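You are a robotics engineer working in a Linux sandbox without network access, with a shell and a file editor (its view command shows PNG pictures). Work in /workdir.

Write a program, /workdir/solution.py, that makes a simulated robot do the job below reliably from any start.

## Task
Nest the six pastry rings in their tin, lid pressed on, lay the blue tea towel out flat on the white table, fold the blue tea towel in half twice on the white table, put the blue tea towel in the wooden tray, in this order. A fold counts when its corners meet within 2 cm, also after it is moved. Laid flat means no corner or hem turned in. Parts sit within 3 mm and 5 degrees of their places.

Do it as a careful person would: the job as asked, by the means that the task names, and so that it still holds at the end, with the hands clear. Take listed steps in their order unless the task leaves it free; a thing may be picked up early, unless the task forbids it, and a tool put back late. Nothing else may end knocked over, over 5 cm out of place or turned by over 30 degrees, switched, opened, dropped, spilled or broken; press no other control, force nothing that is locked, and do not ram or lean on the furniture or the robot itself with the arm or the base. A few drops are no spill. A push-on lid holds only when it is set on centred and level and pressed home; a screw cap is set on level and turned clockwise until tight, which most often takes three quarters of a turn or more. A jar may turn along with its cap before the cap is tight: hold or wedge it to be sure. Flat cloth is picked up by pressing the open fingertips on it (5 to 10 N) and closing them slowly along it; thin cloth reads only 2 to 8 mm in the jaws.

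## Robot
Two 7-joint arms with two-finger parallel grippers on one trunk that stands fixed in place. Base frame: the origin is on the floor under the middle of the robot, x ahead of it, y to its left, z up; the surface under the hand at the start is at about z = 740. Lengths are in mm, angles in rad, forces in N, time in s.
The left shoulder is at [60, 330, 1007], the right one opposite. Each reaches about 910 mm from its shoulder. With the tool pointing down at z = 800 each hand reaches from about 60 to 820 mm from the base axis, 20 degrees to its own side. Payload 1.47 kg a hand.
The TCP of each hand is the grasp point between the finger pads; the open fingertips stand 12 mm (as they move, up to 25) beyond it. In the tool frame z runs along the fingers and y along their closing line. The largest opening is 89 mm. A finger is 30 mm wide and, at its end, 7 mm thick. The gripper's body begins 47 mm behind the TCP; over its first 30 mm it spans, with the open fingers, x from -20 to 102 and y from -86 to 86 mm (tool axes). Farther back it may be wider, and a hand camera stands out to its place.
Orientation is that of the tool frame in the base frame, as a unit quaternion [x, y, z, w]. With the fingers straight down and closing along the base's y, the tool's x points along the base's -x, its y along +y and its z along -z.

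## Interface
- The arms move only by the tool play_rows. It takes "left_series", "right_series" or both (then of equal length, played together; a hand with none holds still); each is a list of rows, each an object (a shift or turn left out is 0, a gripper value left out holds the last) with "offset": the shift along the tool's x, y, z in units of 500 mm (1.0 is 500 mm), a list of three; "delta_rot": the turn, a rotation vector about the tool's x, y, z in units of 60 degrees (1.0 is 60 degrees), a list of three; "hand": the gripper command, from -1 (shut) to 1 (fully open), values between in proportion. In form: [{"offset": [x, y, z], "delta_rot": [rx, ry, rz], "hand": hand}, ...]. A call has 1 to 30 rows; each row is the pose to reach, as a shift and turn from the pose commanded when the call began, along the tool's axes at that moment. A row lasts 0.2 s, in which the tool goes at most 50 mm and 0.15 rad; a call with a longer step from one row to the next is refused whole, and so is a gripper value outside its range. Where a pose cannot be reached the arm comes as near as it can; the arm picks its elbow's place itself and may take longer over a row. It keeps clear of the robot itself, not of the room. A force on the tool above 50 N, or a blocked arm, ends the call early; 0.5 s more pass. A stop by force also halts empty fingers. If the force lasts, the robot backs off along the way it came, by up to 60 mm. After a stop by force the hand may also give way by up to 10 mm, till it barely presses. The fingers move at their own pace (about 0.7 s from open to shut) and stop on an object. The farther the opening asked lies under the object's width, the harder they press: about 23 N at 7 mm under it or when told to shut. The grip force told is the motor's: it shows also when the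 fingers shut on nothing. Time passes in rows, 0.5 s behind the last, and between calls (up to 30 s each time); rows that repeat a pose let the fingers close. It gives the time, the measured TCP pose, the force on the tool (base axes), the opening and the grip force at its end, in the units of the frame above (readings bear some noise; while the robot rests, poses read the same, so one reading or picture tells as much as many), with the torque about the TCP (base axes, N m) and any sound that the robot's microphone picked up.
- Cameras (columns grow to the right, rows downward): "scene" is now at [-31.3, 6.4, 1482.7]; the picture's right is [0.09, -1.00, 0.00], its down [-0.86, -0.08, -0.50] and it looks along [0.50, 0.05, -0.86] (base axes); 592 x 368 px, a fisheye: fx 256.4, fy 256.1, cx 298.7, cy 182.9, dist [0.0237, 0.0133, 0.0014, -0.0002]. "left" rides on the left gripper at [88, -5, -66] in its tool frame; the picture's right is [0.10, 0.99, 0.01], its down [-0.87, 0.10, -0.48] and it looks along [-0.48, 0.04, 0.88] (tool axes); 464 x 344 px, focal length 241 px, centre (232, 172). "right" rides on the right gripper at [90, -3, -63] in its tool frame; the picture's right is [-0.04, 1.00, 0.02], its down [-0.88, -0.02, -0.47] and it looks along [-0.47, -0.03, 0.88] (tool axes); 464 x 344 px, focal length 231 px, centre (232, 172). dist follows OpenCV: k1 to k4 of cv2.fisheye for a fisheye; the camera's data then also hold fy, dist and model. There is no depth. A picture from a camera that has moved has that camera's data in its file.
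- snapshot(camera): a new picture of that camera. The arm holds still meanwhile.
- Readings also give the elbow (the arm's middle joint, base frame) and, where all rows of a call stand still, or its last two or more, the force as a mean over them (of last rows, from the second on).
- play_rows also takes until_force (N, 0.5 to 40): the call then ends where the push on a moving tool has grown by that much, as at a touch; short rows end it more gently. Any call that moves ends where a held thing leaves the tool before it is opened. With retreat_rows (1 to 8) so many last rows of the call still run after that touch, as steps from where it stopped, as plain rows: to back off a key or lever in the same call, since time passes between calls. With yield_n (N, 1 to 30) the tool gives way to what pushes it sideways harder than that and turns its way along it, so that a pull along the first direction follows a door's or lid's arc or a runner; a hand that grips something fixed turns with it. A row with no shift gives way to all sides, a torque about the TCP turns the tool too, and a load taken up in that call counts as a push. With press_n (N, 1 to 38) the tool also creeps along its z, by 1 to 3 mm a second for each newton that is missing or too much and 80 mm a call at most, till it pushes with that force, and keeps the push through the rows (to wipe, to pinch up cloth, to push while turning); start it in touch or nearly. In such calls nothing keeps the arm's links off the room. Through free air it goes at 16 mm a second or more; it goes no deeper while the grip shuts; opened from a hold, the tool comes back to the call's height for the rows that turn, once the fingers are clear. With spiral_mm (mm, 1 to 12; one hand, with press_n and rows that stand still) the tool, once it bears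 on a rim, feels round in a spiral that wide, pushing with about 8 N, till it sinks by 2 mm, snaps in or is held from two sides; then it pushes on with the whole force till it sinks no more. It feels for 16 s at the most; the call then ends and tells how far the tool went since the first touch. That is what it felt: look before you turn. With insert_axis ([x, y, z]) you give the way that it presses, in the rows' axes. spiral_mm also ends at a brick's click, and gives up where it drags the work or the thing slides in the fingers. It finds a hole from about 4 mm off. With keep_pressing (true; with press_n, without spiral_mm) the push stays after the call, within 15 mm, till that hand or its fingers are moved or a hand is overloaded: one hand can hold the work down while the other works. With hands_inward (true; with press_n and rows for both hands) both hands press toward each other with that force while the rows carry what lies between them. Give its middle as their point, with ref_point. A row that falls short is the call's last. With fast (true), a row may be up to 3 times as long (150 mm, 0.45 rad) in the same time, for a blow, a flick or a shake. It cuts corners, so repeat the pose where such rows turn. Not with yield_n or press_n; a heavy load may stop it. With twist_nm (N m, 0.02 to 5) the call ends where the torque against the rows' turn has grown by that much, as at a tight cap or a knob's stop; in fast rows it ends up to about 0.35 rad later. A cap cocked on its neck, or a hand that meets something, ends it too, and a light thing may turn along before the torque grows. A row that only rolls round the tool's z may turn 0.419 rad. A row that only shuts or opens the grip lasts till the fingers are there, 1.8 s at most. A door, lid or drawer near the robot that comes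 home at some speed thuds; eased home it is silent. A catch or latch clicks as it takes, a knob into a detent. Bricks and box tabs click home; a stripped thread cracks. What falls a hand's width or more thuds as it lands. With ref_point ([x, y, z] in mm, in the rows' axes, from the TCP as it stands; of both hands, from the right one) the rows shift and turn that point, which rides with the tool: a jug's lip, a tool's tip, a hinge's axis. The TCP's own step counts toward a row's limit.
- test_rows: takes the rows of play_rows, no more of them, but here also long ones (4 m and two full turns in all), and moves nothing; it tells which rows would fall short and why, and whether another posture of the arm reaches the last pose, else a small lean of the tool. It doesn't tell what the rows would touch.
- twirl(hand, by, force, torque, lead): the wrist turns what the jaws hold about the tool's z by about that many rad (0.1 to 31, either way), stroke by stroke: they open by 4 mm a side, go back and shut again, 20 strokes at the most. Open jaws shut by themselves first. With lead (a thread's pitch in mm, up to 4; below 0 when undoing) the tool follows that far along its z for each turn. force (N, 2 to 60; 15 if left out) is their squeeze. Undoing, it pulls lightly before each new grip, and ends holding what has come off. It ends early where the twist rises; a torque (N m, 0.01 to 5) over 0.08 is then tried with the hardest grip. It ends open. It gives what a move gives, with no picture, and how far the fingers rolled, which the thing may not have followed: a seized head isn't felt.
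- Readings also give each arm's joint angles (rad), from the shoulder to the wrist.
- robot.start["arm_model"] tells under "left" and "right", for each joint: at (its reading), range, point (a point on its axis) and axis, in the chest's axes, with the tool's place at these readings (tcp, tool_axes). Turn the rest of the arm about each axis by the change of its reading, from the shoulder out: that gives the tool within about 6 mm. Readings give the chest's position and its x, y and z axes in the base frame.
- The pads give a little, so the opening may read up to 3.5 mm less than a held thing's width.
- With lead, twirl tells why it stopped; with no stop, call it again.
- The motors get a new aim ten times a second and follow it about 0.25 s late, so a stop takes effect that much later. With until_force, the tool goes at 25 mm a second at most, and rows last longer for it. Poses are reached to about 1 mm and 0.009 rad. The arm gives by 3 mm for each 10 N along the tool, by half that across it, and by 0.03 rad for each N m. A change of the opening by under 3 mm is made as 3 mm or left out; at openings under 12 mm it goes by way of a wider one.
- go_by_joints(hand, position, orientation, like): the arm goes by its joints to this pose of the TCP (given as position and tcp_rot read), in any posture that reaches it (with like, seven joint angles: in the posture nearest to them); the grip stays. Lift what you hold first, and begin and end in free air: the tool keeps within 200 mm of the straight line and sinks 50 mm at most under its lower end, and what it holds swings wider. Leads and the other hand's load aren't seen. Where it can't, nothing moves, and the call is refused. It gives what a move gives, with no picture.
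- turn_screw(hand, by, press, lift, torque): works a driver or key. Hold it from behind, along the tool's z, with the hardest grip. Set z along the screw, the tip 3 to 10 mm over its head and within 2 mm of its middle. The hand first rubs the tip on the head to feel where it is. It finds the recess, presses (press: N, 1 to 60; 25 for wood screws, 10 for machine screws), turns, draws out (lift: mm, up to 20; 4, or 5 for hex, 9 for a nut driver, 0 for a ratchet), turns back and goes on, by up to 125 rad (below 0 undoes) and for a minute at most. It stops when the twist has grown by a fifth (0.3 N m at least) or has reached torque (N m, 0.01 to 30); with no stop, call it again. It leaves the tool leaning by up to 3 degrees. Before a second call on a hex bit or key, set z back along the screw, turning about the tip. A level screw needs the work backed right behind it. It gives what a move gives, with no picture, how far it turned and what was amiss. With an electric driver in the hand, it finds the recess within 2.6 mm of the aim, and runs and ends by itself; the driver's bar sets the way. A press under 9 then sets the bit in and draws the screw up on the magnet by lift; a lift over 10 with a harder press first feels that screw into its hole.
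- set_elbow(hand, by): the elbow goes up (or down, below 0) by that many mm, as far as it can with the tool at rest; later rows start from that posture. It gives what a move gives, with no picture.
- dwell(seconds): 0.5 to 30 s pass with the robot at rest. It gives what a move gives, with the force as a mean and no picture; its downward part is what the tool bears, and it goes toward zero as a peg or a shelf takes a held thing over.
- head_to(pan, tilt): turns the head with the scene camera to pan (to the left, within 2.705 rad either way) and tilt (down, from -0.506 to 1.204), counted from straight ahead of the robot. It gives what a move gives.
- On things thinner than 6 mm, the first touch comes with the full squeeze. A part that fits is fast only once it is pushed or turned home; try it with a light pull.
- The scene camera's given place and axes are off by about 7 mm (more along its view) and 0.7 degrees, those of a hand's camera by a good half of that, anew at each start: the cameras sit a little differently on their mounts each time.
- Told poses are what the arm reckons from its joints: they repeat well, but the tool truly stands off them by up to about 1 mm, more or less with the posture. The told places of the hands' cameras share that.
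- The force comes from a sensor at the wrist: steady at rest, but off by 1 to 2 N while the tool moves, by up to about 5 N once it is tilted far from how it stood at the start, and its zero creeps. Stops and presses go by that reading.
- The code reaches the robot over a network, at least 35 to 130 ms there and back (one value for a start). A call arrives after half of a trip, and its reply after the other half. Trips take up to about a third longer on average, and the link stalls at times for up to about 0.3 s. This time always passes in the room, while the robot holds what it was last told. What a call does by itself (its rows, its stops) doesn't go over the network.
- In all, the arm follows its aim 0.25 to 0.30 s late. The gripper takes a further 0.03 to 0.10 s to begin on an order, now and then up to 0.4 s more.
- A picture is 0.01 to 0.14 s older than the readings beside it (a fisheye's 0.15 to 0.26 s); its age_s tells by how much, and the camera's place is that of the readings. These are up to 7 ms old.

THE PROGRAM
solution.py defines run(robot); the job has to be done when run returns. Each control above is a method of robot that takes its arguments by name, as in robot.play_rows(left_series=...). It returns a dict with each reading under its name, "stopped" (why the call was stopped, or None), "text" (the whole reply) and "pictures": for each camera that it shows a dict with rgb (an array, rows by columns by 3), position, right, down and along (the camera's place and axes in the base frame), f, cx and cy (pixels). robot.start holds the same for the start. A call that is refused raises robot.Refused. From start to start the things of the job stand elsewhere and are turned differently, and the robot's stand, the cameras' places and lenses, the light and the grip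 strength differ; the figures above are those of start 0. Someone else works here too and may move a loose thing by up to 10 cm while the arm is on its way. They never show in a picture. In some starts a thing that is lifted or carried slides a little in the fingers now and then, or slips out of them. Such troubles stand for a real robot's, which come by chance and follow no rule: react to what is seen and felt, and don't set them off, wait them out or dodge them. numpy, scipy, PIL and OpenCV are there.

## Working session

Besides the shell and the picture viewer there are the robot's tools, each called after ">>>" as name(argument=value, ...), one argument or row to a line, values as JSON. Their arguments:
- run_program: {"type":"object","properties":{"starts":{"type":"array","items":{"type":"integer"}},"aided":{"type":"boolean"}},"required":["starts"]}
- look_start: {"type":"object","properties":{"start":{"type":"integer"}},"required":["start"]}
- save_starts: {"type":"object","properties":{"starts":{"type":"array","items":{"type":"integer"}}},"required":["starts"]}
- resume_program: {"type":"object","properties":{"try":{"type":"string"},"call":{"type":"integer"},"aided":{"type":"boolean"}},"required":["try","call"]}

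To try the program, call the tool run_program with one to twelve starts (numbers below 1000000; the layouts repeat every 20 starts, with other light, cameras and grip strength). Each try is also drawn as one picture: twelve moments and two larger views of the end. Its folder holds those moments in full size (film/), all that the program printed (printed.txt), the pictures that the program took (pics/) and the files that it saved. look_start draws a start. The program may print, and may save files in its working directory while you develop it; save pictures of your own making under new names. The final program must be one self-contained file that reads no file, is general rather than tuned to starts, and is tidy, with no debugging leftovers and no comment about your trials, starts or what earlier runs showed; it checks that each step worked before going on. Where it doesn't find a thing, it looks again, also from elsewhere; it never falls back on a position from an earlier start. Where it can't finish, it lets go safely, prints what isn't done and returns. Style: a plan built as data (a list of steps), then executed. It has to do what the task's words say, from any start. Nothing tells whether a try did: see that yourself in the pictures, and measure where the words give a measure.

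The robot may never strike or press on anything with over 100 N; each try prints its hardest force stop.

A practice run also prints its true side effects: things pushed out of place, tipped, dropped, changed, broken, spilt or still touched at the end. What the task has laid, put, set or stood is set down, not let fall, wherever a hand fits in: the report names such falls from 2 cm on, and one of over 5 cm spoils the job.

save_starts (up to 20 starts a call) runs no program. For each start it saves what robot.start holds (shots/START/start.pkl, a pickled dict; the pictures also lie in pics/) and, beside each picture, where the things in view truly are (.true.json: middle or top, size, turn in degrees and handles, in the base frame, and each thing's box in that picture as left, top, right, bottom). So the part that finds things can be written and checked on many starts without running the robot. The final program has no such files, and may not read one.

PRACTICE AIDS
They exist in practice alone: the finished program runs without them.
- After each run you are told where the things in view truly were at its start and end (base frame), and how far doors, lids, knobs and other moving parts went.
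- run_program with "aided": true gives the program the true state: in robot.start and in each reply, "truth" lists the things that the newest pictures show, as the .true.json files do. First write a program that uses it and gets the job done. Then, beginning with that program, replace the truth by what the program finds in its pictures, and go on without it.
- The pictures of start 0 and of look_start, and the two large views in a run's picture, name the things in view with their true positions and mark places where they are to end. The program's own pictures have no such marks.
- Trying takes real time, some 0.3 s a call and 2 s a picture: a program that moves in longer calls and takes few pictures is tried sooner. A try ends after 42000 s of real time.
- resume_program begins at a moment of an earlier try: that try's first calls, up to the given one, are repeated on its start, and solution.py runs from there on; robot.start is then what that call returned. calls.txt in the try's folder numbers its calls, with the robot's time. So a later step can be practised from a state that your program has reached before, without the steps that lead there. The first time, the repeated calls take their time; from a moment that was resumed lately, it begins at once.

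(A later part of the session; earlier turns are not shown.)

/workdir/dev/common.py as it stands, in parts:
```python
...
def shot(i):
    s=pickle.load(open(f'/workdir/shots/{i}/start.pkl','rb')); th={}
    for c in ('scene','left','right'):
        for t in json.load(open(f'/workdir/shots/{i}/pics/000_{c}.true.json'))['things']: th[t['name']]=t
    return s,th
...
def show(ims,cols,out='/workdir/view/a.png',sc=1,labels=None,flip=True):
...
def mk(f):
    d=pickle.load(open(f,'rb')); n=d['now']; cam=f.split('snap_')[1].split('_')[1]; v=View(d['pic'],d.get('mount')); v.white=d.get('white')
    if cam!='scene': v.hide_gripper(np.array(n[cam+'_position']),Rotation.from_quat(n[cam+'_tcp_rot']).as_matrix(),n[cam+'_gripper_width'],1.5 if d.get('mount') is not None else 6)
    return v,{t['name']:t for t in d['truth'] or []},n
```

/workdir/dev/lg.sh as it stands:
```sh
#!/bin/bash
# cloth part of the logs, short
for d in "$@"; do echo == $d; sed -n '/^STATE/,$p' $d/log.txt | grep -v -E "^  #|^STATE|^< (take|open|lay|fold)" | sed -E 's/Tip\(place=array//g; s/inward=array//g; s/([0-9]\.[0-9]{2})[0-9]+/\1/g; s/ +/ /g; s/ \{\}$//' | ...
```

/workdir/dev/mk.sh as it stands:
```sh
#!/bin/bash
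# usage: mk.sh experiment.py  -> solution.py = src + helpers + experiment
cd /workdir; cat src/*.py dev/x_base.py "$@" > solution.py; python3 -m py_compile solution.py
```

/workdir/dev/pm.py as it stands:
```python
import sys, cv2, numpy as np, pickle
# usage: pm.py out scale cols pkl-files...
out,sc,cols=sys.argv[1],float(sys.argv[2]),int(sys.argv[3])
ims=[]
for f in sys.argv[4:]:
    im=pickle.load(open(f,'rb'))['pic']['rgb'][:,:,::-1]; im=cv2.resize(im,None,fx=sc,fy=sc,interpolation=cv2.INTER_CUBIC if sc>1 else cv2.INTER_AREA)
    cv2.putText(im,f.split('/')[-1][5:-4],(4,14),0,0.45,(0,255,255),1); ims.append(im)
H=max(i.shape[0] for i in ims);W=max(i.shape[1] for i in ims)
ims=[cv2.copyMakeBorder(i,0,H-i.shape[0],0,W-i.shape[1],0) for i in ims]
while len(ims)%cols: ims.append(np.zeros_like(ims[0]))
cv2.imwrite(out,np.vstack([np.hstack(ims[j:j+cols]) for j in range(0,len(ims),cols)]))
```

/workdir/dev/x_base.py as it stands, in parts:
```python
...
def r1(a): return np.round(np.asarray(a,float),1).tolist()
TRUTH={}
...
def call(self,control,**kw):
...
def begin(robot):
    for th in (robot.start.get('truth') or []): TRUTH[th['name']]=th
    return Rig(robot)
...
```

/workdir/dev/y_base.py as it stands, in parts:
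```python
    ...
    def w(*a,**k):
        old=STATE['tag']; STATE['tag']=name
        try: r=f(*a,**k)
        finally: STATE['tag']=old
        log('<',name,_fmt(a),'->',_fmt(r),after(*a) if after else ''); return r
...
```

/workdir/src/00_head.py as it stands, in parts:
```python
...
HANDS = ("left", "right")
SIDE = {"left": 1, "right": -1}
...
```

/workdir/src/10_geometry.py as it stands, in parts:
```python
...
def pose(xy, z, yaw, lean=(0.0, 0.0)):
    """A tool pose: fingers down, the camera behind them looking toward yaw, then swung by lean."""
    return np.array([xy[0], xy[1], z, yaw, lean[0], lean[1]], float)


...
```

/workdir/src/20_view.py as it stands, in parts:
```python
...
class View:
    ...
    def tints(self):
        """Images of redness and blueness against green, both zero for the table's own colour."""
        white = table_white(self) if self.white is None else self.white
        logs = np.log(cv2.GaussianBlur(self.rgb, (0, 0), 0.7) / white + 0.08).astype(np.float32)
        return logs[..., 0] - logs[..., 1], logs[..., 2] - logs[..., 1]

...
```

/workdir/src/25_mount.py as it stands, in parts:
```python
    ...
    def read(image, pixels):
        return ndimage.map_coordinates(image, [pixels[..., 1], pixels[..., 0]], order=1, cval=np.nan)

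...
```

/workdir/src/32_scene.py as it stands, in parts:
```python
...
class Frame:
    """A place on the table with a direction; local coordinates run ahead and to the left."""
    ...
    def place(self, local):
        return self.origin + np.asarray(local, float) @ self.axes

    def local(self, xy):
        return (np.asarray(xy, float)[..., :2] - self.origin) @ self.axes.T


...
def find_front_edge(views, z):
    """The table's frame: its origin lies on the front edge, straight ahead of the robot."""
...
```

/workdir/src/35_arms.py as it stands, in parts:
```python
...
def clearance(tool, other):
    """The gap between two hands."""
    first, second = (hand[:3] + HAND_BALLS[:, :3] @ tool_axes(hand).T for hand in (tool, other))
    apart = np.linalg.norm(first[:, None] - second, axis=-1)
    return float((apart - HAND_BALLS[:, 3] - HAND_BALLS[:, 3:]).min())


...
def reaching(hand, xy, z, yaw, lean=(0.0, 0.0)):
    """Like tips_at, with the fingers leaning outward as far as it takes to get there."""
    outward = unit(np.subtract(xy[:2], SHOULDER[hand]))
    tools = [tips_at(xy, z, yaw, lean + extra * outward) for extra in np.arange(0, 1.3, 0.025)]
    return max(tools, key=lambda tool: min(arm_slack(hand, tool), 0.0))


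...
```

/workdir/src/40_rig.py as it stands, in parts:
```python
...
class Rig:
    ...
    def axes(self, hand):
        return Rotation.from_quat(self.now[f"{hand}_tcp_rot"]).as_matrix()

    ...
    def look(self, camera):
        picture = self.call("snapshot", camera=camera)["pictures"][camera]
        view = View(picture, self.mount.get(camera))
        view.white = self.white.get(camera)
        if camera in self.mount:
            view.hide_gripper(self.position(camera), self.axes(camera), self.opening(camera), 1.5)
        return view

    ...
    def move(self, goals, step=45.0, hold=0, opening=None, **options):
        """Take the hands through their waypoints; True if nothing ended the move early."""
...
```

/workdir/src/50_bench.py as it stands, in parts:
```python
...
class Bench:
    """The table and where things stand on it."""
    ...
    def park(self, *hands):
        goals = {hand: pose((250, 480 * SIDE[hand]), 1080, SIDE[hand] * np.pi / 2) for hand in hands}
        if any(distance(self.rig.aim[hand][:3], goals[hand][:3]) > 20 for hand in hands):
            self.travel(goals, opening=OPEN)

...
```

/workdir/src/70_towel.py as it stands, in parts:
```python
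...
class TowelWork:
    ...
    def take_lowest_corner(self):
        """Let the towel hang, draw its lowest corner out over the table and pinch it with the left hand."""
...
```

```bash
cd /workdir && ls runs | tail -30 && ls runs/030_start1/*.pkl | tail -20; bash dev/lg.sh runs/030*; python3 - <<'E'
exec(open('/workdir/dev/common.py').read())
for i in range(20):
    s,t=shot(i); w=t['blue tea towel']; c=np.array(w['own_corners']); print(i,np.array(w['centre']).astype(int),(c-np.r_[w['centre'][:2],c[:,2].min()]).astype(int).tolist())
E
```

```text
020_start0
021_start0
022_start0
023_start0
024_start0
025_start0
026_start0
027_start20
027_start21
027_start22
027_start23
027_start24
027_start25
027_start26
027_start27
027_start28
027_start29
028_start1
028_start3
029_start11
029_start13
029_start17
029_start5
029_start6
029_start8
030_start1
030_start11
030_start13
030_start17
031_start0
runs/030_start1/snap_052_left_fetch.pkl
runs/030_start1/snap_053_left_measure_nested.pkl
runs/030_start1/snap_054_left_inspect.pkl
runs/030_start1/snap_055_left_fetch.pkl
runs/030_start1/snap_056_left_inspect.pkl
runs/030_start1/snap_057_left_inspect.pkl
runs/030_start1/snap_058_left_inspect.pkl
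runs/030_start1/snap_059_left_fetch.pkl
runs/030_start1/snap_060_scene_take_any_tip.pkl
runs/030_start1/snap_061_right_take_any_tip.pkl
runs/030_start1/snap_062_right_take_tip.pkl
runs/030_start1/snap_063_scene_after.pkl
runs/030_start1/snap_064_left_take_lowest_corner.pkl
runs/030_start1/snap_065_left_take_lowest_corner.pkl
runs/030_start1/snap_066_left_take_tip.pkl
runs/030_start1/snap_067_scene_after.pkl
runs/030_start1/snap_068_right_take_next_corner.pkl
runs/030_start1/snap_069_right_take_tip.pkl
runs/030_start1/snap_070_scene_after.pkl
runs/030_start1/snap_071_scene_stuck.pkl
== runs/030_start1
< scoop (., {right:([ 354.60, -109.24]), ([0.98, 0.16]), angle=1.36)}, {right:-4.55}, 52) -> None (88.90, 2.70)
TOWEL after [[563, 70, 748], [576, -19, 748], [399, -102, 780], [524, 20, 790]] open 0.17 top 821.0 sides [89, 198, 174, 76]
length 496.0
< scoop (., {left:([306.59, 115.94]), ([ 0.12, -0.99]), angle=1.57)}, {left:3.27}, 52) -> None (1.90, 2.70)
TOWEL after [[314, 69, 769], [304, -112, 748], [333, -246, 1039], [348, -224, 748]] open 0.28 top 1048.0 sides [182, 321, 292, 295]
< stretch (., 600) -> 535.38 (1.90, 2.70)
tips [([408.9, -129.7], 1.61, 362), ([401.9, 48.8], 1.58, 234)]
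< scoop (., {right:([396.13 , 52.34]), ([ 0.98, -0.19]), angle=1.57)}, {right:-1.77}, 52) -> None (1.90, 2.30)
TOWEL after [[563, 180, 860], [439, 37, 766], [479, -259, 748], [410, -128, 748]] open 0.36 top 874.0 sides [211, 299, 148, 361]
 ! clearance 22 slack 27
< stretch (., 345.00) -> 256.89 (1.90, 2.30)
STUCK the hands do not hold the ends of a short edge
TOWEL stuck [[421, 94, 1234], [401, -158, 1232], [448, -189, 811], [455, 126, 853]] open 0.1 top 1252.0 sides [252, 424, 317, 383]
== runs/030_start11
< scoop (., {right:([583.40, 18.21 ]), ([-0.07, -0.99]), angle=2.90)}, {right:-3.22}, 52) -> None (88.90, 4.70)
TOWEL after [[593, -21, 757], [651, -89, 742], [444, -187, 742], [556, -98, 801]] open 0.19 top 804.0 sides [90, 229, 154, 96]
length 560.0
 ! clearance 4 slack 88
 ! clearance 10 slack 80
< scoop (., {left:([ 449.23, -140.11]), ([ 0.07, -0.99]), angle=1.47)}, {left:3.22}, 52) -> None (10.90, 4.70)
TOWEL after [[463, -268, 1089], [517, -254, 907], [433, -182, 759], [446, -230, 772]] open 0.12 top 1118.0 sides [190, 184, 51, 319]
 ! clearance -23 slack 51
left hand out of reach, approached as far as the arm can: row 4 (row 4: the arm would meet the other arm; short by 9.0 mm and 0.0 rad)
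right_position: [451.7, -277.5, 1110.3]
right_tcp_rot: [0.99, -0 ('l', [451.1, -185.9, 875.9], [0.6, -0.5, 0.2], 10.9)
STUCK an arm did not get to its place
TOWEL stuck [[463, -268, 1089], [519, -252, 907], [433, -182, 850], [446, -214, 787]] open 0.12 top 1118.0 sides [191, 124, 71, 307]
== runs/030_start13
< scoop (., {right:([ 528.51, -211.00]), ([-0.09, 0.99]), angle=1.66)}, {right:-3.04}, 52) -> None (88.80, 5.30)
TOWEL after [[648, -16, 741], [668, -96, 741], [459, -135, 741], [642, -58, 777]] open 0.16 top 813.0 sides [82, 212, 201, 55]
length 460.0
< scoop (., {left:([494.22 , 97.57]), ([-0.67, -0.74]), angle=1.52)}, {left:2.40}, 52) -> None (2.90, 5.30)
TOWEL after [[461, 65, 781], [406, 31, 761], [356, -225, 947], [475, -309, 836]] open 0.26 top 1014.0 sides [67, 320, 183, 378]
< stretch (., 600) -> 462.16 (2.90, 5.50)
tips [([559.3, 140.3], 0.9, 143), ([430.9, 56.0], 1.57, 257)]
< scoop (., {right:([429.14, 59.61]), ([ 0.96, -0.25]), angle=1.59)}, {right:-1.83}, 52) -> None (2.90, 2.40)
TOWEL after [[644, 142, 878], [473, 45, 760], [577, -251, 789], [572, -231, 742]] open 0.46 top 878.0 sides [229, 315, 51, 403]
 ! clearance 10 slack 6
< stretch (., 345.00) -> 249.21 (2.40, 2.40)
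STUCK the hands do not hold the ends of a short edge
TOWEL stuck [[498, 90, 1247], [480, -156, 1227], [485, -245, 807], [532, 66, 774]] open 0.08 top 1247.0 sides [247, 429, 316, 474]
== runs/030_start17
< scoop (., {right:([ 541.57, -179.90]), ([-0.28 , 0.95]), angle=1.35)}, {right:-2.85}, 52) -> None (88.80, 3.10)
TOWEL after [[686, 86, 757], [681, 0, 734], [481, -157, 749], [622, 13, 771]] open 0.19 top 796.0 sides [89, 254, 221, 98]
length 560.0
< scoop (., {left:([430.82, -45.28]), ([ 0.15, -0.98]), angle=1.83)}, {left:3.30}, 52) -> None (2.40, 3.10)
TOWEL after [[399, -73, 734], [502, -147, 735], [382, -265, 1087], [451, -256, 900]] open 0.13 top 1104.0 sides [126, 390, 199, 252]
 ! clearance 15 slack 134
 ! clearance 23 slack 149
< stretch (., 600) -> 399.04 (2.40, 3.10)
tips []
STUCK no loose corner came to lie on the table
TOWEL stuck [[585, 235, 738], [630, 176, 734], [633, -235, 762], [629, -93, 734]] open 0.34 top 867.0 sides [74, 411, 144, 330]
0 [645 -49 764] [[91, 97, 0], [108, 5, 0], [-117, -78, 0], [34, 6, 39]]
1 [469 -25 771] [[93, 95, 1], [107, 6, 0], [-103, -90, 0], [58, 45, 42]]
2 [603 -53 762] [[79, 84, 4], [80, 1, 13], [-94, -80, 0], [80, -3, 12]]
3 [574 -76 758] [[80, 104, 0], [98, 11, 12], [-117, -94, 0], [43, 42, 45]]
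4 [626 -13 772] [[96, 102, 16], [108, 30, 0], [-96, -77, 0], [38, 12, 43]]
5 [ 604 -164  761] [[90, 93, 0], [94, -2, 0], [-123, -61, 0], [78, 26, 32]]
6 [559 -82 757] [[103, 120, 6], [113, 34, 10], [-96, -107, 0], [-67, -10, 25]]
7 [638 -27 761] [[79, 96, 0], [110, 13, 5], [-111, -87, 0], [30, 38, 42]]
8 [499 -67 759] [[115, 75, 5], [79, -8, 7], [-117, -79, 0], [83, 53, 48]]
9 [ 527 -137  764] [[113, 51, 1], [90, -40, 0], [-144, -56, 0], [47, -27, 15]]
10 [ 555 -281  761] [[93, 106, 0], [90, 27, 27], [-108, -105, 2], [56, 26, 37]]
11 [547 -86 761] [[82, 118, 1], [110, 24, 0], [-101, -99, 0], [14, -7, 58]]
12 [ 641 -216  768] [[98, 113, 20], [103, 14, 0], [-94, -109, 0], [-66, 72, 26]]
13 [574 -89 768] [[74, 72, 0], [94, -7, 0], [-118, -62, 0], [79, 47, 57]]
14 [ 631 -141  768] [[105, 82, 0], [99, -16, 5], [-112, -87, 0], [61, 22, 50]]
15 [544 -58 772] [[75, 99, 0], [98, 9, 2], [-104, -116, 0], [64, 48, 55]]
16 [ 582 -134  756] [[90, 100, 1], [99, 6, 0], [-105, -93, 0], [58, 64, 61]]
17 [578 -27 755] [[106, 114, 23], [103, 27, 0], [-93, -129, 0], [45, 51, 51]]
18 [511   3 760] [[73, 107, 0], [93, 14, 0], [-111, -81, 0], [72, 38, 32]]
19 [ 544 -111  774] [[80, 103, 0], [95, 9, 0], [-115, -75, 0], [75, 34, 32]]
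```

```bash
cd /workdir && python3 dev/pm.py view/a.png 0.8 4 $(for s in 1 11 13 17; do ls runs/030_start$s/*right_take_any_tip.pkl;  ls runs/030_start$s/*take_lowest_corner.pkl; ls runs/030_start$s/*left_take_tip.pkl; done); nproc
```

```text
2
```

View /workdir/view/a.png

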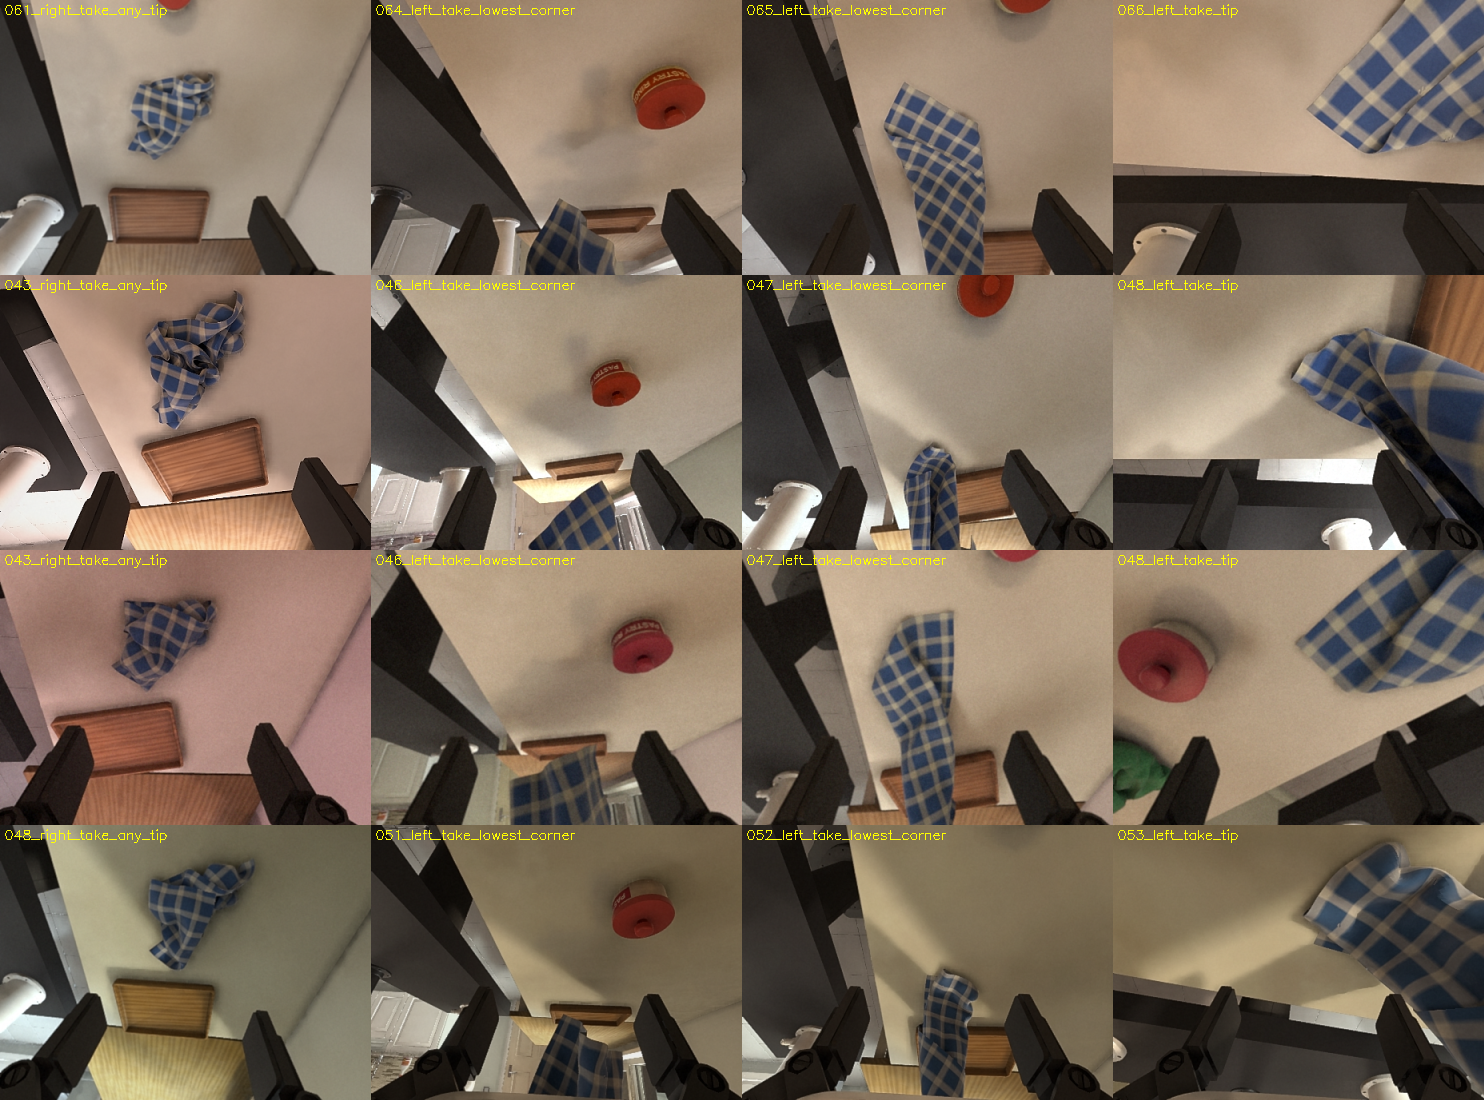

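```bash
cd /workdir && cat > dev/t8.py <<'E'
exec(open('/workdir/dev/common.py').read())
ims=[]
for s in (1,11,13,17):
    for f in sorted(glob.glob(f'runs/030_start{s}/*take_lowest_corner.pkl'))+glob.glob(f'runs/030_start{s}/*left_take_tip.pkl')+glob.glob(f'runs/030_start{s}/*right_take_any_tip.pkl'):
        v,t,n=mk(f); r,b=v.tints(); d=b-r
        im=cv2.applyColorMap(np.clip((d+0.1)/0.8*255,0,255).astype(np.uint8),cv2.COLORMAP_JET)[:,:,::-1]*v.usable[...,None]
        ims.append(im)
show(ims,4,flip=False,sc=0.8)
E
python3 dev/t8.py
```

```text
(no output)
```

View /workdir/view/a.png

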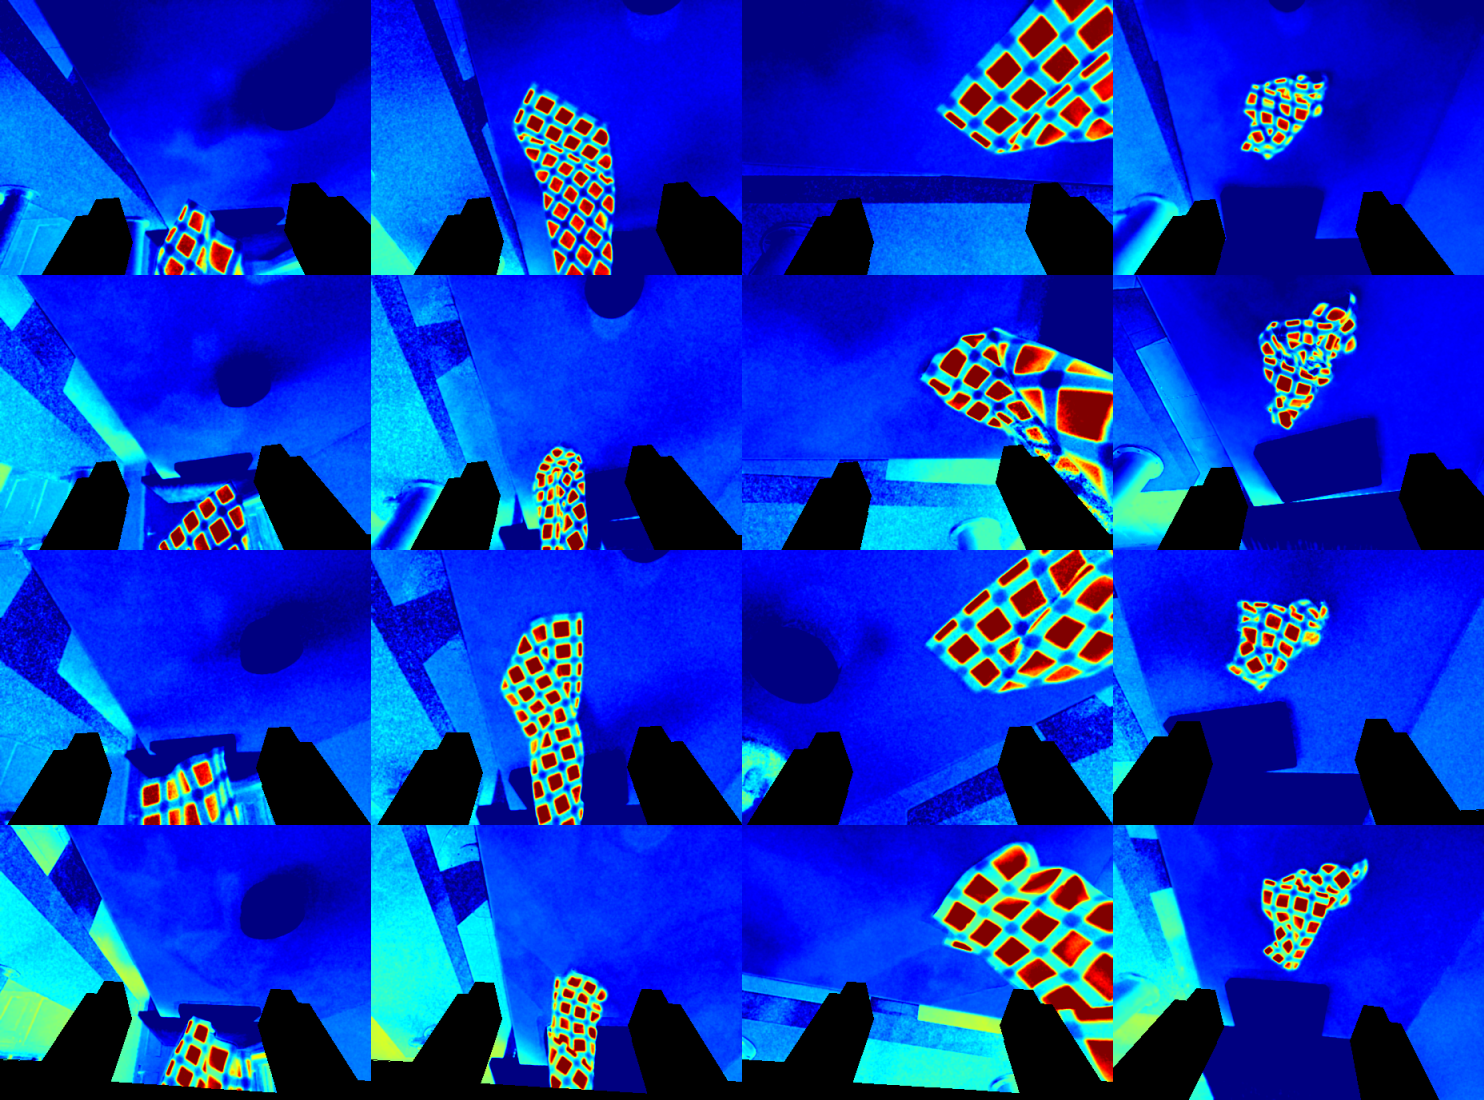

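```bash
cd /workdir && cat > dev/y4.py <<'E'
def run(robot):
    begin(robot); b=Bench(robot); g=b.rig
    g.call("head_to", pan=0.0, tilt=0.9); b.park(*HANDS); b.table=find_front_edge([g.look('scene')],b.z)
    tin=b.table.local(np.array(TRUTH['ring tin']['centre']))[1]
    lane=Frame(b.table.place((0,tin-37-220)),b.table.yaw); out=['lane %s'%r1([*lane.origin,np.degrees(lane.yaw)])]
    H=b.z+95
    for d in (35,20,10,0):
        f=Frame(lane.place((170,0)),lane.yaw+np.pi/2-np.radians(d))
        goal={'left':reaching('left',f.place((0,104)),H,f.yaw+np.pi/2,-0.4*f.axes[1]),'right':reaching('right',f.place((0,-104)),H,f.yaw-1.5*np.pi)}
        if d==35: g.move({'right':goal['right']})
        ok=g.move(goal); out.append('%d:%s c%.0f lean%.2f'%(d,ok,clearance(*goal.values()),np.linalg.norm(goal['left'][4:])))
        if not ok: break
    g.move({'left':pose((250,480),1080,1.57)}); b.park(*HANDS)
    for dep,h in ((200,485),(490,485),(-45,485),(-45,200),(-45,130)):
        goal={k:reaching(k,lane.place((dep,140*SIDE[k])),b.z+h,lane.yaw+SIDE[k]*1.57) for k in HANDS}
        ok=g.move(goal); out.append('(%d,%d):%s %.2f'%(dep,h,ok,np.linalg.norm(goal['left'][4:])))
    print(' | '.join(out))
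E
bash dev/mk.sh dev/y4.py
```

```text
(no output)
```

>>> run_program(
  starts=[1,4,10,12,18,8],
  aided=true,
)

```text
start 1: the program ran to its end; ended at 37 s after 15 calls; force stops 0; side effects: none; picture: runs/032_start1/film.png
truly, at the start (base frame, mm): smallest pastry ring middle [216.0, -105.0, 762.0], turned 157.0 degrees; very small pastry ring middle [342.0, 108.0, 762.0], turned 133.0 degrees; small pastry ring middle [484.0, 111.0, 762.0], turned -119.0 degrees; medium pastry ring middle [306.0, -34.0, 762.0], turned 166.0 degrees; large pastry ring middle [354.0, 206.0, 762.0], turned -99.0 degrees; largest pastry ring middle [328.0, -202.0, 762.0], turned -94.0 degrees; tin lid middle [383.0, 297.0, 761.0], turned -33.0 degrees; blue tea towel middle [469.0, -25.0, 771.0], its own corners [[562.0, 70.0, 749.0], [576.0, -19.0, 748.0], [366.0, -115.0, 748.0], [527.0, 20.0, 790.0]], 18% lying open; white table top [580.0, 320.0, 747.0], turned -94.0 degrees; linen tray top [425.0, -375.0, 753.0], turned -96.0 degrees; ring tin middle [486.0, 218.0, 766.0], turned -150.0 degrees; wooden tray middle [425.0, -375.0, 762.0], turned -96.0 degrees; green t-shirt middle [484.0, 508.0, 775.0], its own corners (two of the hem, then the upper outer ends) [[531.0, 447.0, 749.0], [446.0, 490.0, 748.0], [551.0, 562.0, 748.0], [532.0, 521.0, 783.0]], the middle of its top edge [522.0, 530.0, 776.0], 22% lying open
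truly, at the end (base frame, mm): smallest pastry ring middle [216.0, -105.0, 762.0], turned 157.0 degrees; very small pastry ring middle [342.0, 108.0, 762.0], turned 133.0 degrees; small pastry ring middle [484.0, 111.0, 762.0], turned -119.0 degrees; medium pastry ring middle [306.0, -34.0, 762.0], turned 166.0 degrees; large pastry ring middle [354.0, 206.0, 762.0], turned -99.0 degrees; largest pastry ring middle [328.0, -202.0, 762.0], turned -94.0 degrees; tin lid middle [383.0, 297.0, 761.0], turned -33.0 degrees; blue tea towel middle [469.0, -25.0, 771.0], its own corners [[562.0, 70.0, 749.0], [576.0, -19.0, 748.0], [366.0, -115.0, 748.0], [527.0, 20.0, 790.0]], 18% lying open; white table top [580.0, 320.0, 747.0], turned -94.0 degrees; linen tray top [425.0, -375.0, 753.0], turned -96.0 degrees; ring tin middle [486.0, 218.0, 766.0], turned -150.0 degrees; wooden tray middle [425.0, -375.0, 762.0], turned -96.0 degrees
lane [216.6, -16.4, -5.0] | 35:True c76 lean0.40 | 20:True c76 lean0.40 | 10:True c76 lean0.40 | 0:True c76 lean0.40 | (200,485):True 0.00 | (490,485):True 0.60 | (-45,485):True 0.00 | (-45,200):True 0.00 | (-45,130):True 0.00

start 4: the program ran to its end; ended at 37 s after 15 calls; force stops 0; side effects: none; picture: runs/032_start4/film.png
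truly, at the start (base frame, mm): smallest pastry ring middle [433.0, 131.0, 762.0], turned 57.0 degrees; very small pastry ring middle [453.0, 231.0, 762.0], turned -110.0 degrees; small pastry ring middle [384.0, -211.0, 762.0], turned -138.0 degrees; medium pastry ring middle [517.0, 230.0, 762.0], turned -77.0 degrees; large pastry ring middle [420.0, 67.0, 762.0], turned 156.0 degrees; largest pastry ring middle [406.0, 329.0, 762.0], turned -69.0 degrees; tin lid middle [409.0, -110.0, 761.0], turned -90.0 degrees; blue tea towel middle [626.0, -13.0, 772.0], its own corners [[722.0, 89.0, 764.0], [734.0, 17.0, 748.0], [530.0, -90.0, 748.0], [664.0, -1.0, 791.0]], 18% lying open; linen tray top [621.0, -318.0, 753.0], turned -83.0 degrees; ring tin middle [588.0, 267.0, 766.0], turned -73.0 degrees; wooden tray middle [621.0, -318.0, 762.0], turned -83.0 degrees
truly, at the end (base frame, mm): smallest pastry ring middle [433.0, 131.0, 762.0], turned 57.0 degrees; very small pastry ring middle [453.0, 231.0, 762.0], turned -110.0 degrees; small pastry ring middle [384.0, -211.0, 762.0], turned -138.0 degrees; medium pastry ring middle [517.0, 230.0, 762.0], turned -77.0 degrees; large pastry ring middle [420.0, 67.0, 762.0], turned 156.0 degrees; largest pastry ring middle [406.0, 329.0, 762.0], turned -69.0 degrees; tin lid middle [409.0, -110.0, 761.0], turned -90.0 degrees; blue tea towel middle [626.0, -13.0, 772.0], its own corners [[722.0, 89.0, 764.0], [734.0, 17.0, 748.0], [530.0, -90.0, 748.0], [664.0, -1.0, 791.0]], 18% lying open; linen tray top [621.0, -318.0, 753.0], turned -83.0 degrees; ring tin middle [588.0, 267.0, 766.0], turned -73.0 degrees; wooden tray middle [621.0, -318.0, 762.0], turned -83.0 degrees
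lane [325.9, 6.5, 0.8] | 35:True c76 lean0.40 | 20:True c76 lean0.40 | 10:True c76 lean0.40 | 0:True c76 lean0.40 | (200,485):True 0.05 | (490,485):True 0.80 | (-45,485):True 0.00 | (-45,200):True 0.00 | (-45,130):True 0.00

start 10: the program ran to its end; ended at 39 s after 15 calls; force stops 0; side effects: none; picture: runs/032_start10/film.png
truly, at the start (base frame, mm): smallest pastry ring middle [294.0, -119.0, 754.0], turned -157.0 degrees; very small pastry ring middle [364.0, -86.0, 754.0], turned 152.0 degrees; small pastry ring middle [524.0, 116.0, 754.0], turned -133.0 degrees; medium pastry ring middle [355.0, -296.0, 754.0], turned -104.0 degrees; large pastry ring middle [273.0, -365.0, 754.0], turned -139.0 degrees; largest pastry ring middle [357.0, -389.0, 754.0], turned -74.0 degrees; tin lid middle [416.0, 15.0, 753.0], turned 115.0 degrees; blue tea towel middle [555.0, -281.0, 761.0], its own corners [[648.0, -175.0, 740.0], [645.0, -254.0, 767.0], [447.0, -386.0, 742.0], [611.0, -255.0, 777.0]], 19% lying open; white table top [651.0, 106.0, 739.0], turned -97.0 degrees; linen tray top [411.0, -588.0, 745.0], turned -100.0 degrees; ring tin middle [551.0, 29.0, 758.0], turned -68.0 degrees; green t-shirt middle [564.0, 298.0, 767.0], its own corners (two of the hem, then the upper outer ends) [[608.0, 234.0, 740.0], [525.0, 282.0, 740.0], [635.0, 349.0, 740.0], [613.0, 309.0, 775.0]], the middle of its top edge [604.0, 319.0, 768.0], 22% lying open
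truly, at the end (base frame, mm): smallest pastry ring middle [294.0, -119.0, 754.0], turned -157.0 degrees; very small pastry ring middle [364.0, -86.0, 754.0], turned 152.0 degrees; small pastry ring middle [524.0, 116.0, 754.0], turned -133.0 degrees; medium pastry ring middle [355.0, -296.0, 754.0], turned -104.0 degrees; large pastry ring middle [273.0, -365.0, 754.0], turned -139.0 degrees; largest pastry ring middle [357.0, -389.0, 754.0], turned -74.0 degrees; tin lid middle [416.0, 15.0, 753.0], turned 115.0 degrees; blue tea towel middle [555.0, -281.0, 761.0], its own corners [[648.0, -175.0, 740.0], [645.0, -254.0, 767.0], [447.0, -386.0, 742.0], [611.0, -255.0, 777.0]], 19% lying open; white table top [651.0, 106.0, 739.0], turned -97.0 degrees; ring tin middle [551.0, 29.0, 758.0], turned -68.0 degrees; wooden tray middle [411.0, -588.0, 754.0], turned -100.0 degrees
lane [281.3, -198.9, -6.5] | 35:True c76 lean0.40 | 20:True c76 lean0.40 | 10:True c76 lean0.40 | 0:True c76 lean0.40 | (200,485):True 0.32 | (490,485):True 1.10 | (-45,485):True 0.00 | (-45,200):True 0.00 | (-45,130):True 0.00

start 12: the program ran to its end; ended at 37 s after 15 calls; force stops 0; side effects: none; picture: runs/032_start12/film.png
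truly, at the start (base frame, mm): smallest pastry ring middle [496.0, 101.0, 761.0], turned 93.0 degrees; very small pastry ring middle [382.0, -237.0, 761.0], turned -166.0 degrees; small pastry ring middle [597.0, 5.0, 761.0], turned 66.0 degrees; medium pastry ring middle [436.0, 31.0, 761.0], turned -80.0 degrees; large pastry ring middle [455.0, -59.0, 761.0], turned -5.0 degrees; largest pastry ring middle [370.0, -331.0, 761.0], turned -97.0 degrees; tin lid middle [509.0, 193.0, 760.0], turned -103.0 degrees; blue tea towel middle [641.0, -216.0, 768.0], its own corners [[739.0, -103.0, 767.0], [744.0, -202.0, 747.0], [547.0, -325.0, 747.0], [575.0, -144.0, 773.0]], 23% lying open; white table top [728.0, 169.0, 746.0], turned -95.0 degrees; linen tray top [590.0, -509.0, 752.0], turned -100.0 degrees; ring tin middle [611.0, 84.0, 765.0], turned -134.0 degrees; green t-shirt middle [635.0, 359.0, 774.0], its own corners (two of the hem, then the upper outer ends) [[681.0, 296.0, 748.0], [597.0, 341.0, 747.0], [704.0, 411.0, 747.0], [683.0, 371.0, 782.0]], the middle of its top edge [674.0, 380.0, 775.0], 22% lying open; wooden tray middle [590.0, -509.0, 761.0], turned -100.0 degrees
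truly, at the end (base frame, mm): smallest pastry ring middle [496.0, 101.0, 761.0], turned 93.0 degrees; very small pastry ring middle [382.0, -237.0, 761.0], turned -166.0 degrees; small pastry ring middle [597.0, 5.0, 761.0], turned 66.0 degrees; medium pastry ring middle [436.0, 31.0, 761.0], turned -80.0 degrees; large pastry ring middle [455.0, -59.0, 761.0], turned -5.0 degrees; largest pastry ring middle [370.0, -331.0, 761.0], turned -97.0 degrees; tin lid middle [509.0, 193.0, 760.0], turned -103.0 degrees; blue tea towel middle [641.0, -216.0, 768.0], its own corners [[739.0, -103.0, 767.0], [744.0, -202.0, 747.0], [547.0, -325.0, 747.0], [575.0, -144.0, 773.0]], 23% lying open; white table top [728.0, 169.0, 746.0], turned -95.0 degrees; ring tin middle [611.0, 84.0, 765.0], turned -134.0 degrees; wooden tray middle [590.0, -509.0, 761.0], turned -100.0 degrees
lane [340.3, -149.2, -5.2] | 35:True c76 lean0.40 | 20:True c76 lean0.40 | 10:True c76 lean0.40 | 0:True c76 lean0.40 | (200,485):True 0.35 | (490,485):True 1.25 | (-45,485):True 0.00 | (-45,200):True 0.00 | (-45,130):True 0.00

start 18: the program ran to its end; ended at 44 s after 16 calls; force stops 0; side effects: none; picture: runs/032_start18/film.png
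truly, at the start (base frame, mm): smallest pastry ring middle [310.0, -44.0, 751.0], turned -99.0 degrees; very small pastry ring middle [329.0, 131.0, 751.0], turned 17.0 degrees; small pastry ring middle [437.0, 146.0, 751.0], turned 47.0 degrees; medium pastry ring middle [330.0, -190.0, 751.0], turned 147.0 degrees; large pastry ring middle [439.0, 352.0, 751.0], turned 87.0 degrees; largest pastry ring middle [398.0, -156.0, 751.0], turned -87.0 degrees; tin lid middle [359.0, 225.0, 750.0], turned -43.0 degrees; blue tea towel middle [511.0, 3.0, 760.0], its own corners [[584.0, 110.0, 737.0], [604.0, 17.0, 737.0], [400.0, -78.0, 737.0], [583.0, 41.0, 769.0]], 18% lying open; white table top [577.0, 393.0, 736.0], turned -85.0 degrees; linen tray top [497.0, -326.0, 742.0], turned -84.0 degrees; green t-shirt middle [452.0, 563.0, 764.0], its own corners (two of the hem, then the upper outer ends) [[509.0, 510.0, 738.0], [417.0, 539.0, 737.0], [510.0, 628.0, 737.0], [497.0, 584.0, 772.0]], the middle of its top edge [486.0, 591.0, 765.0], 22% lying open; ring tin middle [480.0, 278.0, 755.0], turned -102.0 degrees; wooden tray middle [497.0, -326.0, 751.0], turned -84.0 degrees
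truly, at the end (base frame, mm): smallest pastry ring middle [310.0, -44.0, 751.0], turned -99.0 degrees; small pastry ring middle [437.0, 146.0, 751.0], turned 47.0 degrees; medium pastry ring middle [330.0, -190.0, 751.0], turned 147.0 degrees; large pastry ring middle [439.0, 352.0, 751.0], turned 87.0 degrees; largest pastry ring middle [398.0, -156.0, 751.0], turned -87.0 degrees; tin lid middle [359.0, 225.0, 750.0], turned -43.0 degrees; blue tea towel middle [511.0, 3.0, 760.0], its own corners [[584.0, 110.0, 737.0], [604.0, 17.0, 737.0], [400.0, -78.0, 737.0], [583.0, 41.0, 769.0]], 18% lying open; white table top [577.0, 393.0, 736.0], turned -85.0 degrees; linen tray top [497.0, -326.0, 742.0], turned -84.0 degrees; ring tin middle [480.0, 278.0, 755.0], turned -102.0 degrees; wooden tray middle [497.0, -326.0, 751.0], turned -84.0 degrees
lane [260.0, -0.3, 5.2] | 35:True c76 lean0.40 | 20:True c76 lean0.40 | 10:True c76 lean0.40 | 0:True c76 lean0.40 | (200,485):True 0.00 | (490,485):True 0.55 | (-45,485):True 0.00 | (-45,200):True 0.00 | (-45,130):True 0.00

start 8: the program ran to its end; ended at 38 s after 15 calls; force stops 0; side effects: none; picture: runs/032_start8/film.png
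truly, at the start (base frame, mm): smallest pastry ring middle [474.0, 29.0, 749.0], turned -151.0 degrees; very small pastry ring middle [306.0, 112.0, 749.0], turned 53.0 degrees; small pastry ring middle [300.0, -129.0, 749.0], turned 176.0 degrees; medium pastry ring middle [362.0, 27.0, 749.0], turned 71.0 degrees; large pastry ring middle [490.0, -241.0, 749.0], turned -107.0 degrees; largest pastry ring middle [308.0, -233.0, 749.0], turned 128.0 degrees; tin lid middle [352.0, 178.0, 748.0], turned 179.0 degrees; blue tea towel middle [499.0, -67.0, 759.0], its own corners [[614.0, 8.0, 740.0], [578.0, -75.0, 742.0], [382.0, -146.0, 735.0], [582.0, -14.0, 783.0]], 16% lying open; white table top [566.0, 264.0, 734.0], turned -90.0 degrees; linen tray top [441.0, -435.0, 740.0], turned -87.0 degrees; ring tin middle [479.0, 169.0, 753.0], turned -139.0 degrees; green t-shirt middle [456.0, 444.0, 763.0], its own corners (two of the hem, then the upper outer ends) [[508.0, 386.0, 736.0], [419.0, 423.0, 736.0], [519.0, 503.0, 736.0], [503.0, 461.0, 771.0]], the middle of its top edge [492.0, 469.0, 764.0], 22% lying open; wooden tray middle [441.0, -435.0, 749.0], turned -87.0 degrees
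truly, at the end (base frame, mm): smallest pastry ring middle [474.0, 29.0, 749.0], turned -151.0 degrees; very small pastry ring middle [306.0, 112.0, 749.0], turned 53.0 degrees; small pastry ring middle [300.0, -129.0, 749.0], turned 176.0 degrees; medium pastry ring middle [362.0, 27.0, 749.0], turned 71.0 degrees; large pastry ring middle [490.0, -241.0, 749.0], turned -107.0 degrees; largest pastry ring middle [308.0, -233.0, 749.0], turned 128.0 degrees; tin lid middle [352.0, 178.0, 748.0], turned 179.0 degrees; blue tea towel middle [499.0, -67.0, 759.0], its own corners [[614.0, 8.0, 740.0], [578.0, -75.0, 742.0], [382.0, -146.0, 735.0], [582.0, -14.0, 783.0]], 16% lying open; white table top [566.0, 264.0, 734.0], turned -90.0 degrees; linen tray top [441.0, -435.0, 740.0], turned -87.0 degrees; ring tin middle [479.0, 169.0, 753.0], turned -139.0 degrees; wooden tray middle [441.0, -435.0, 749.0], turned -87.0 degrees
lane [218.8, -90.3, 0.5] | 35:True c76 lean0.40 | 20:True c76 lean0.40 | 10:True c76 lean0.40 | 0:True c76 lean0.40 | (200,485):True 0.00 | (490,485):True 0.60 | (-45,485):True 0.00 | (-45,200):True 0.00 | (-45,130):True 0.00
```

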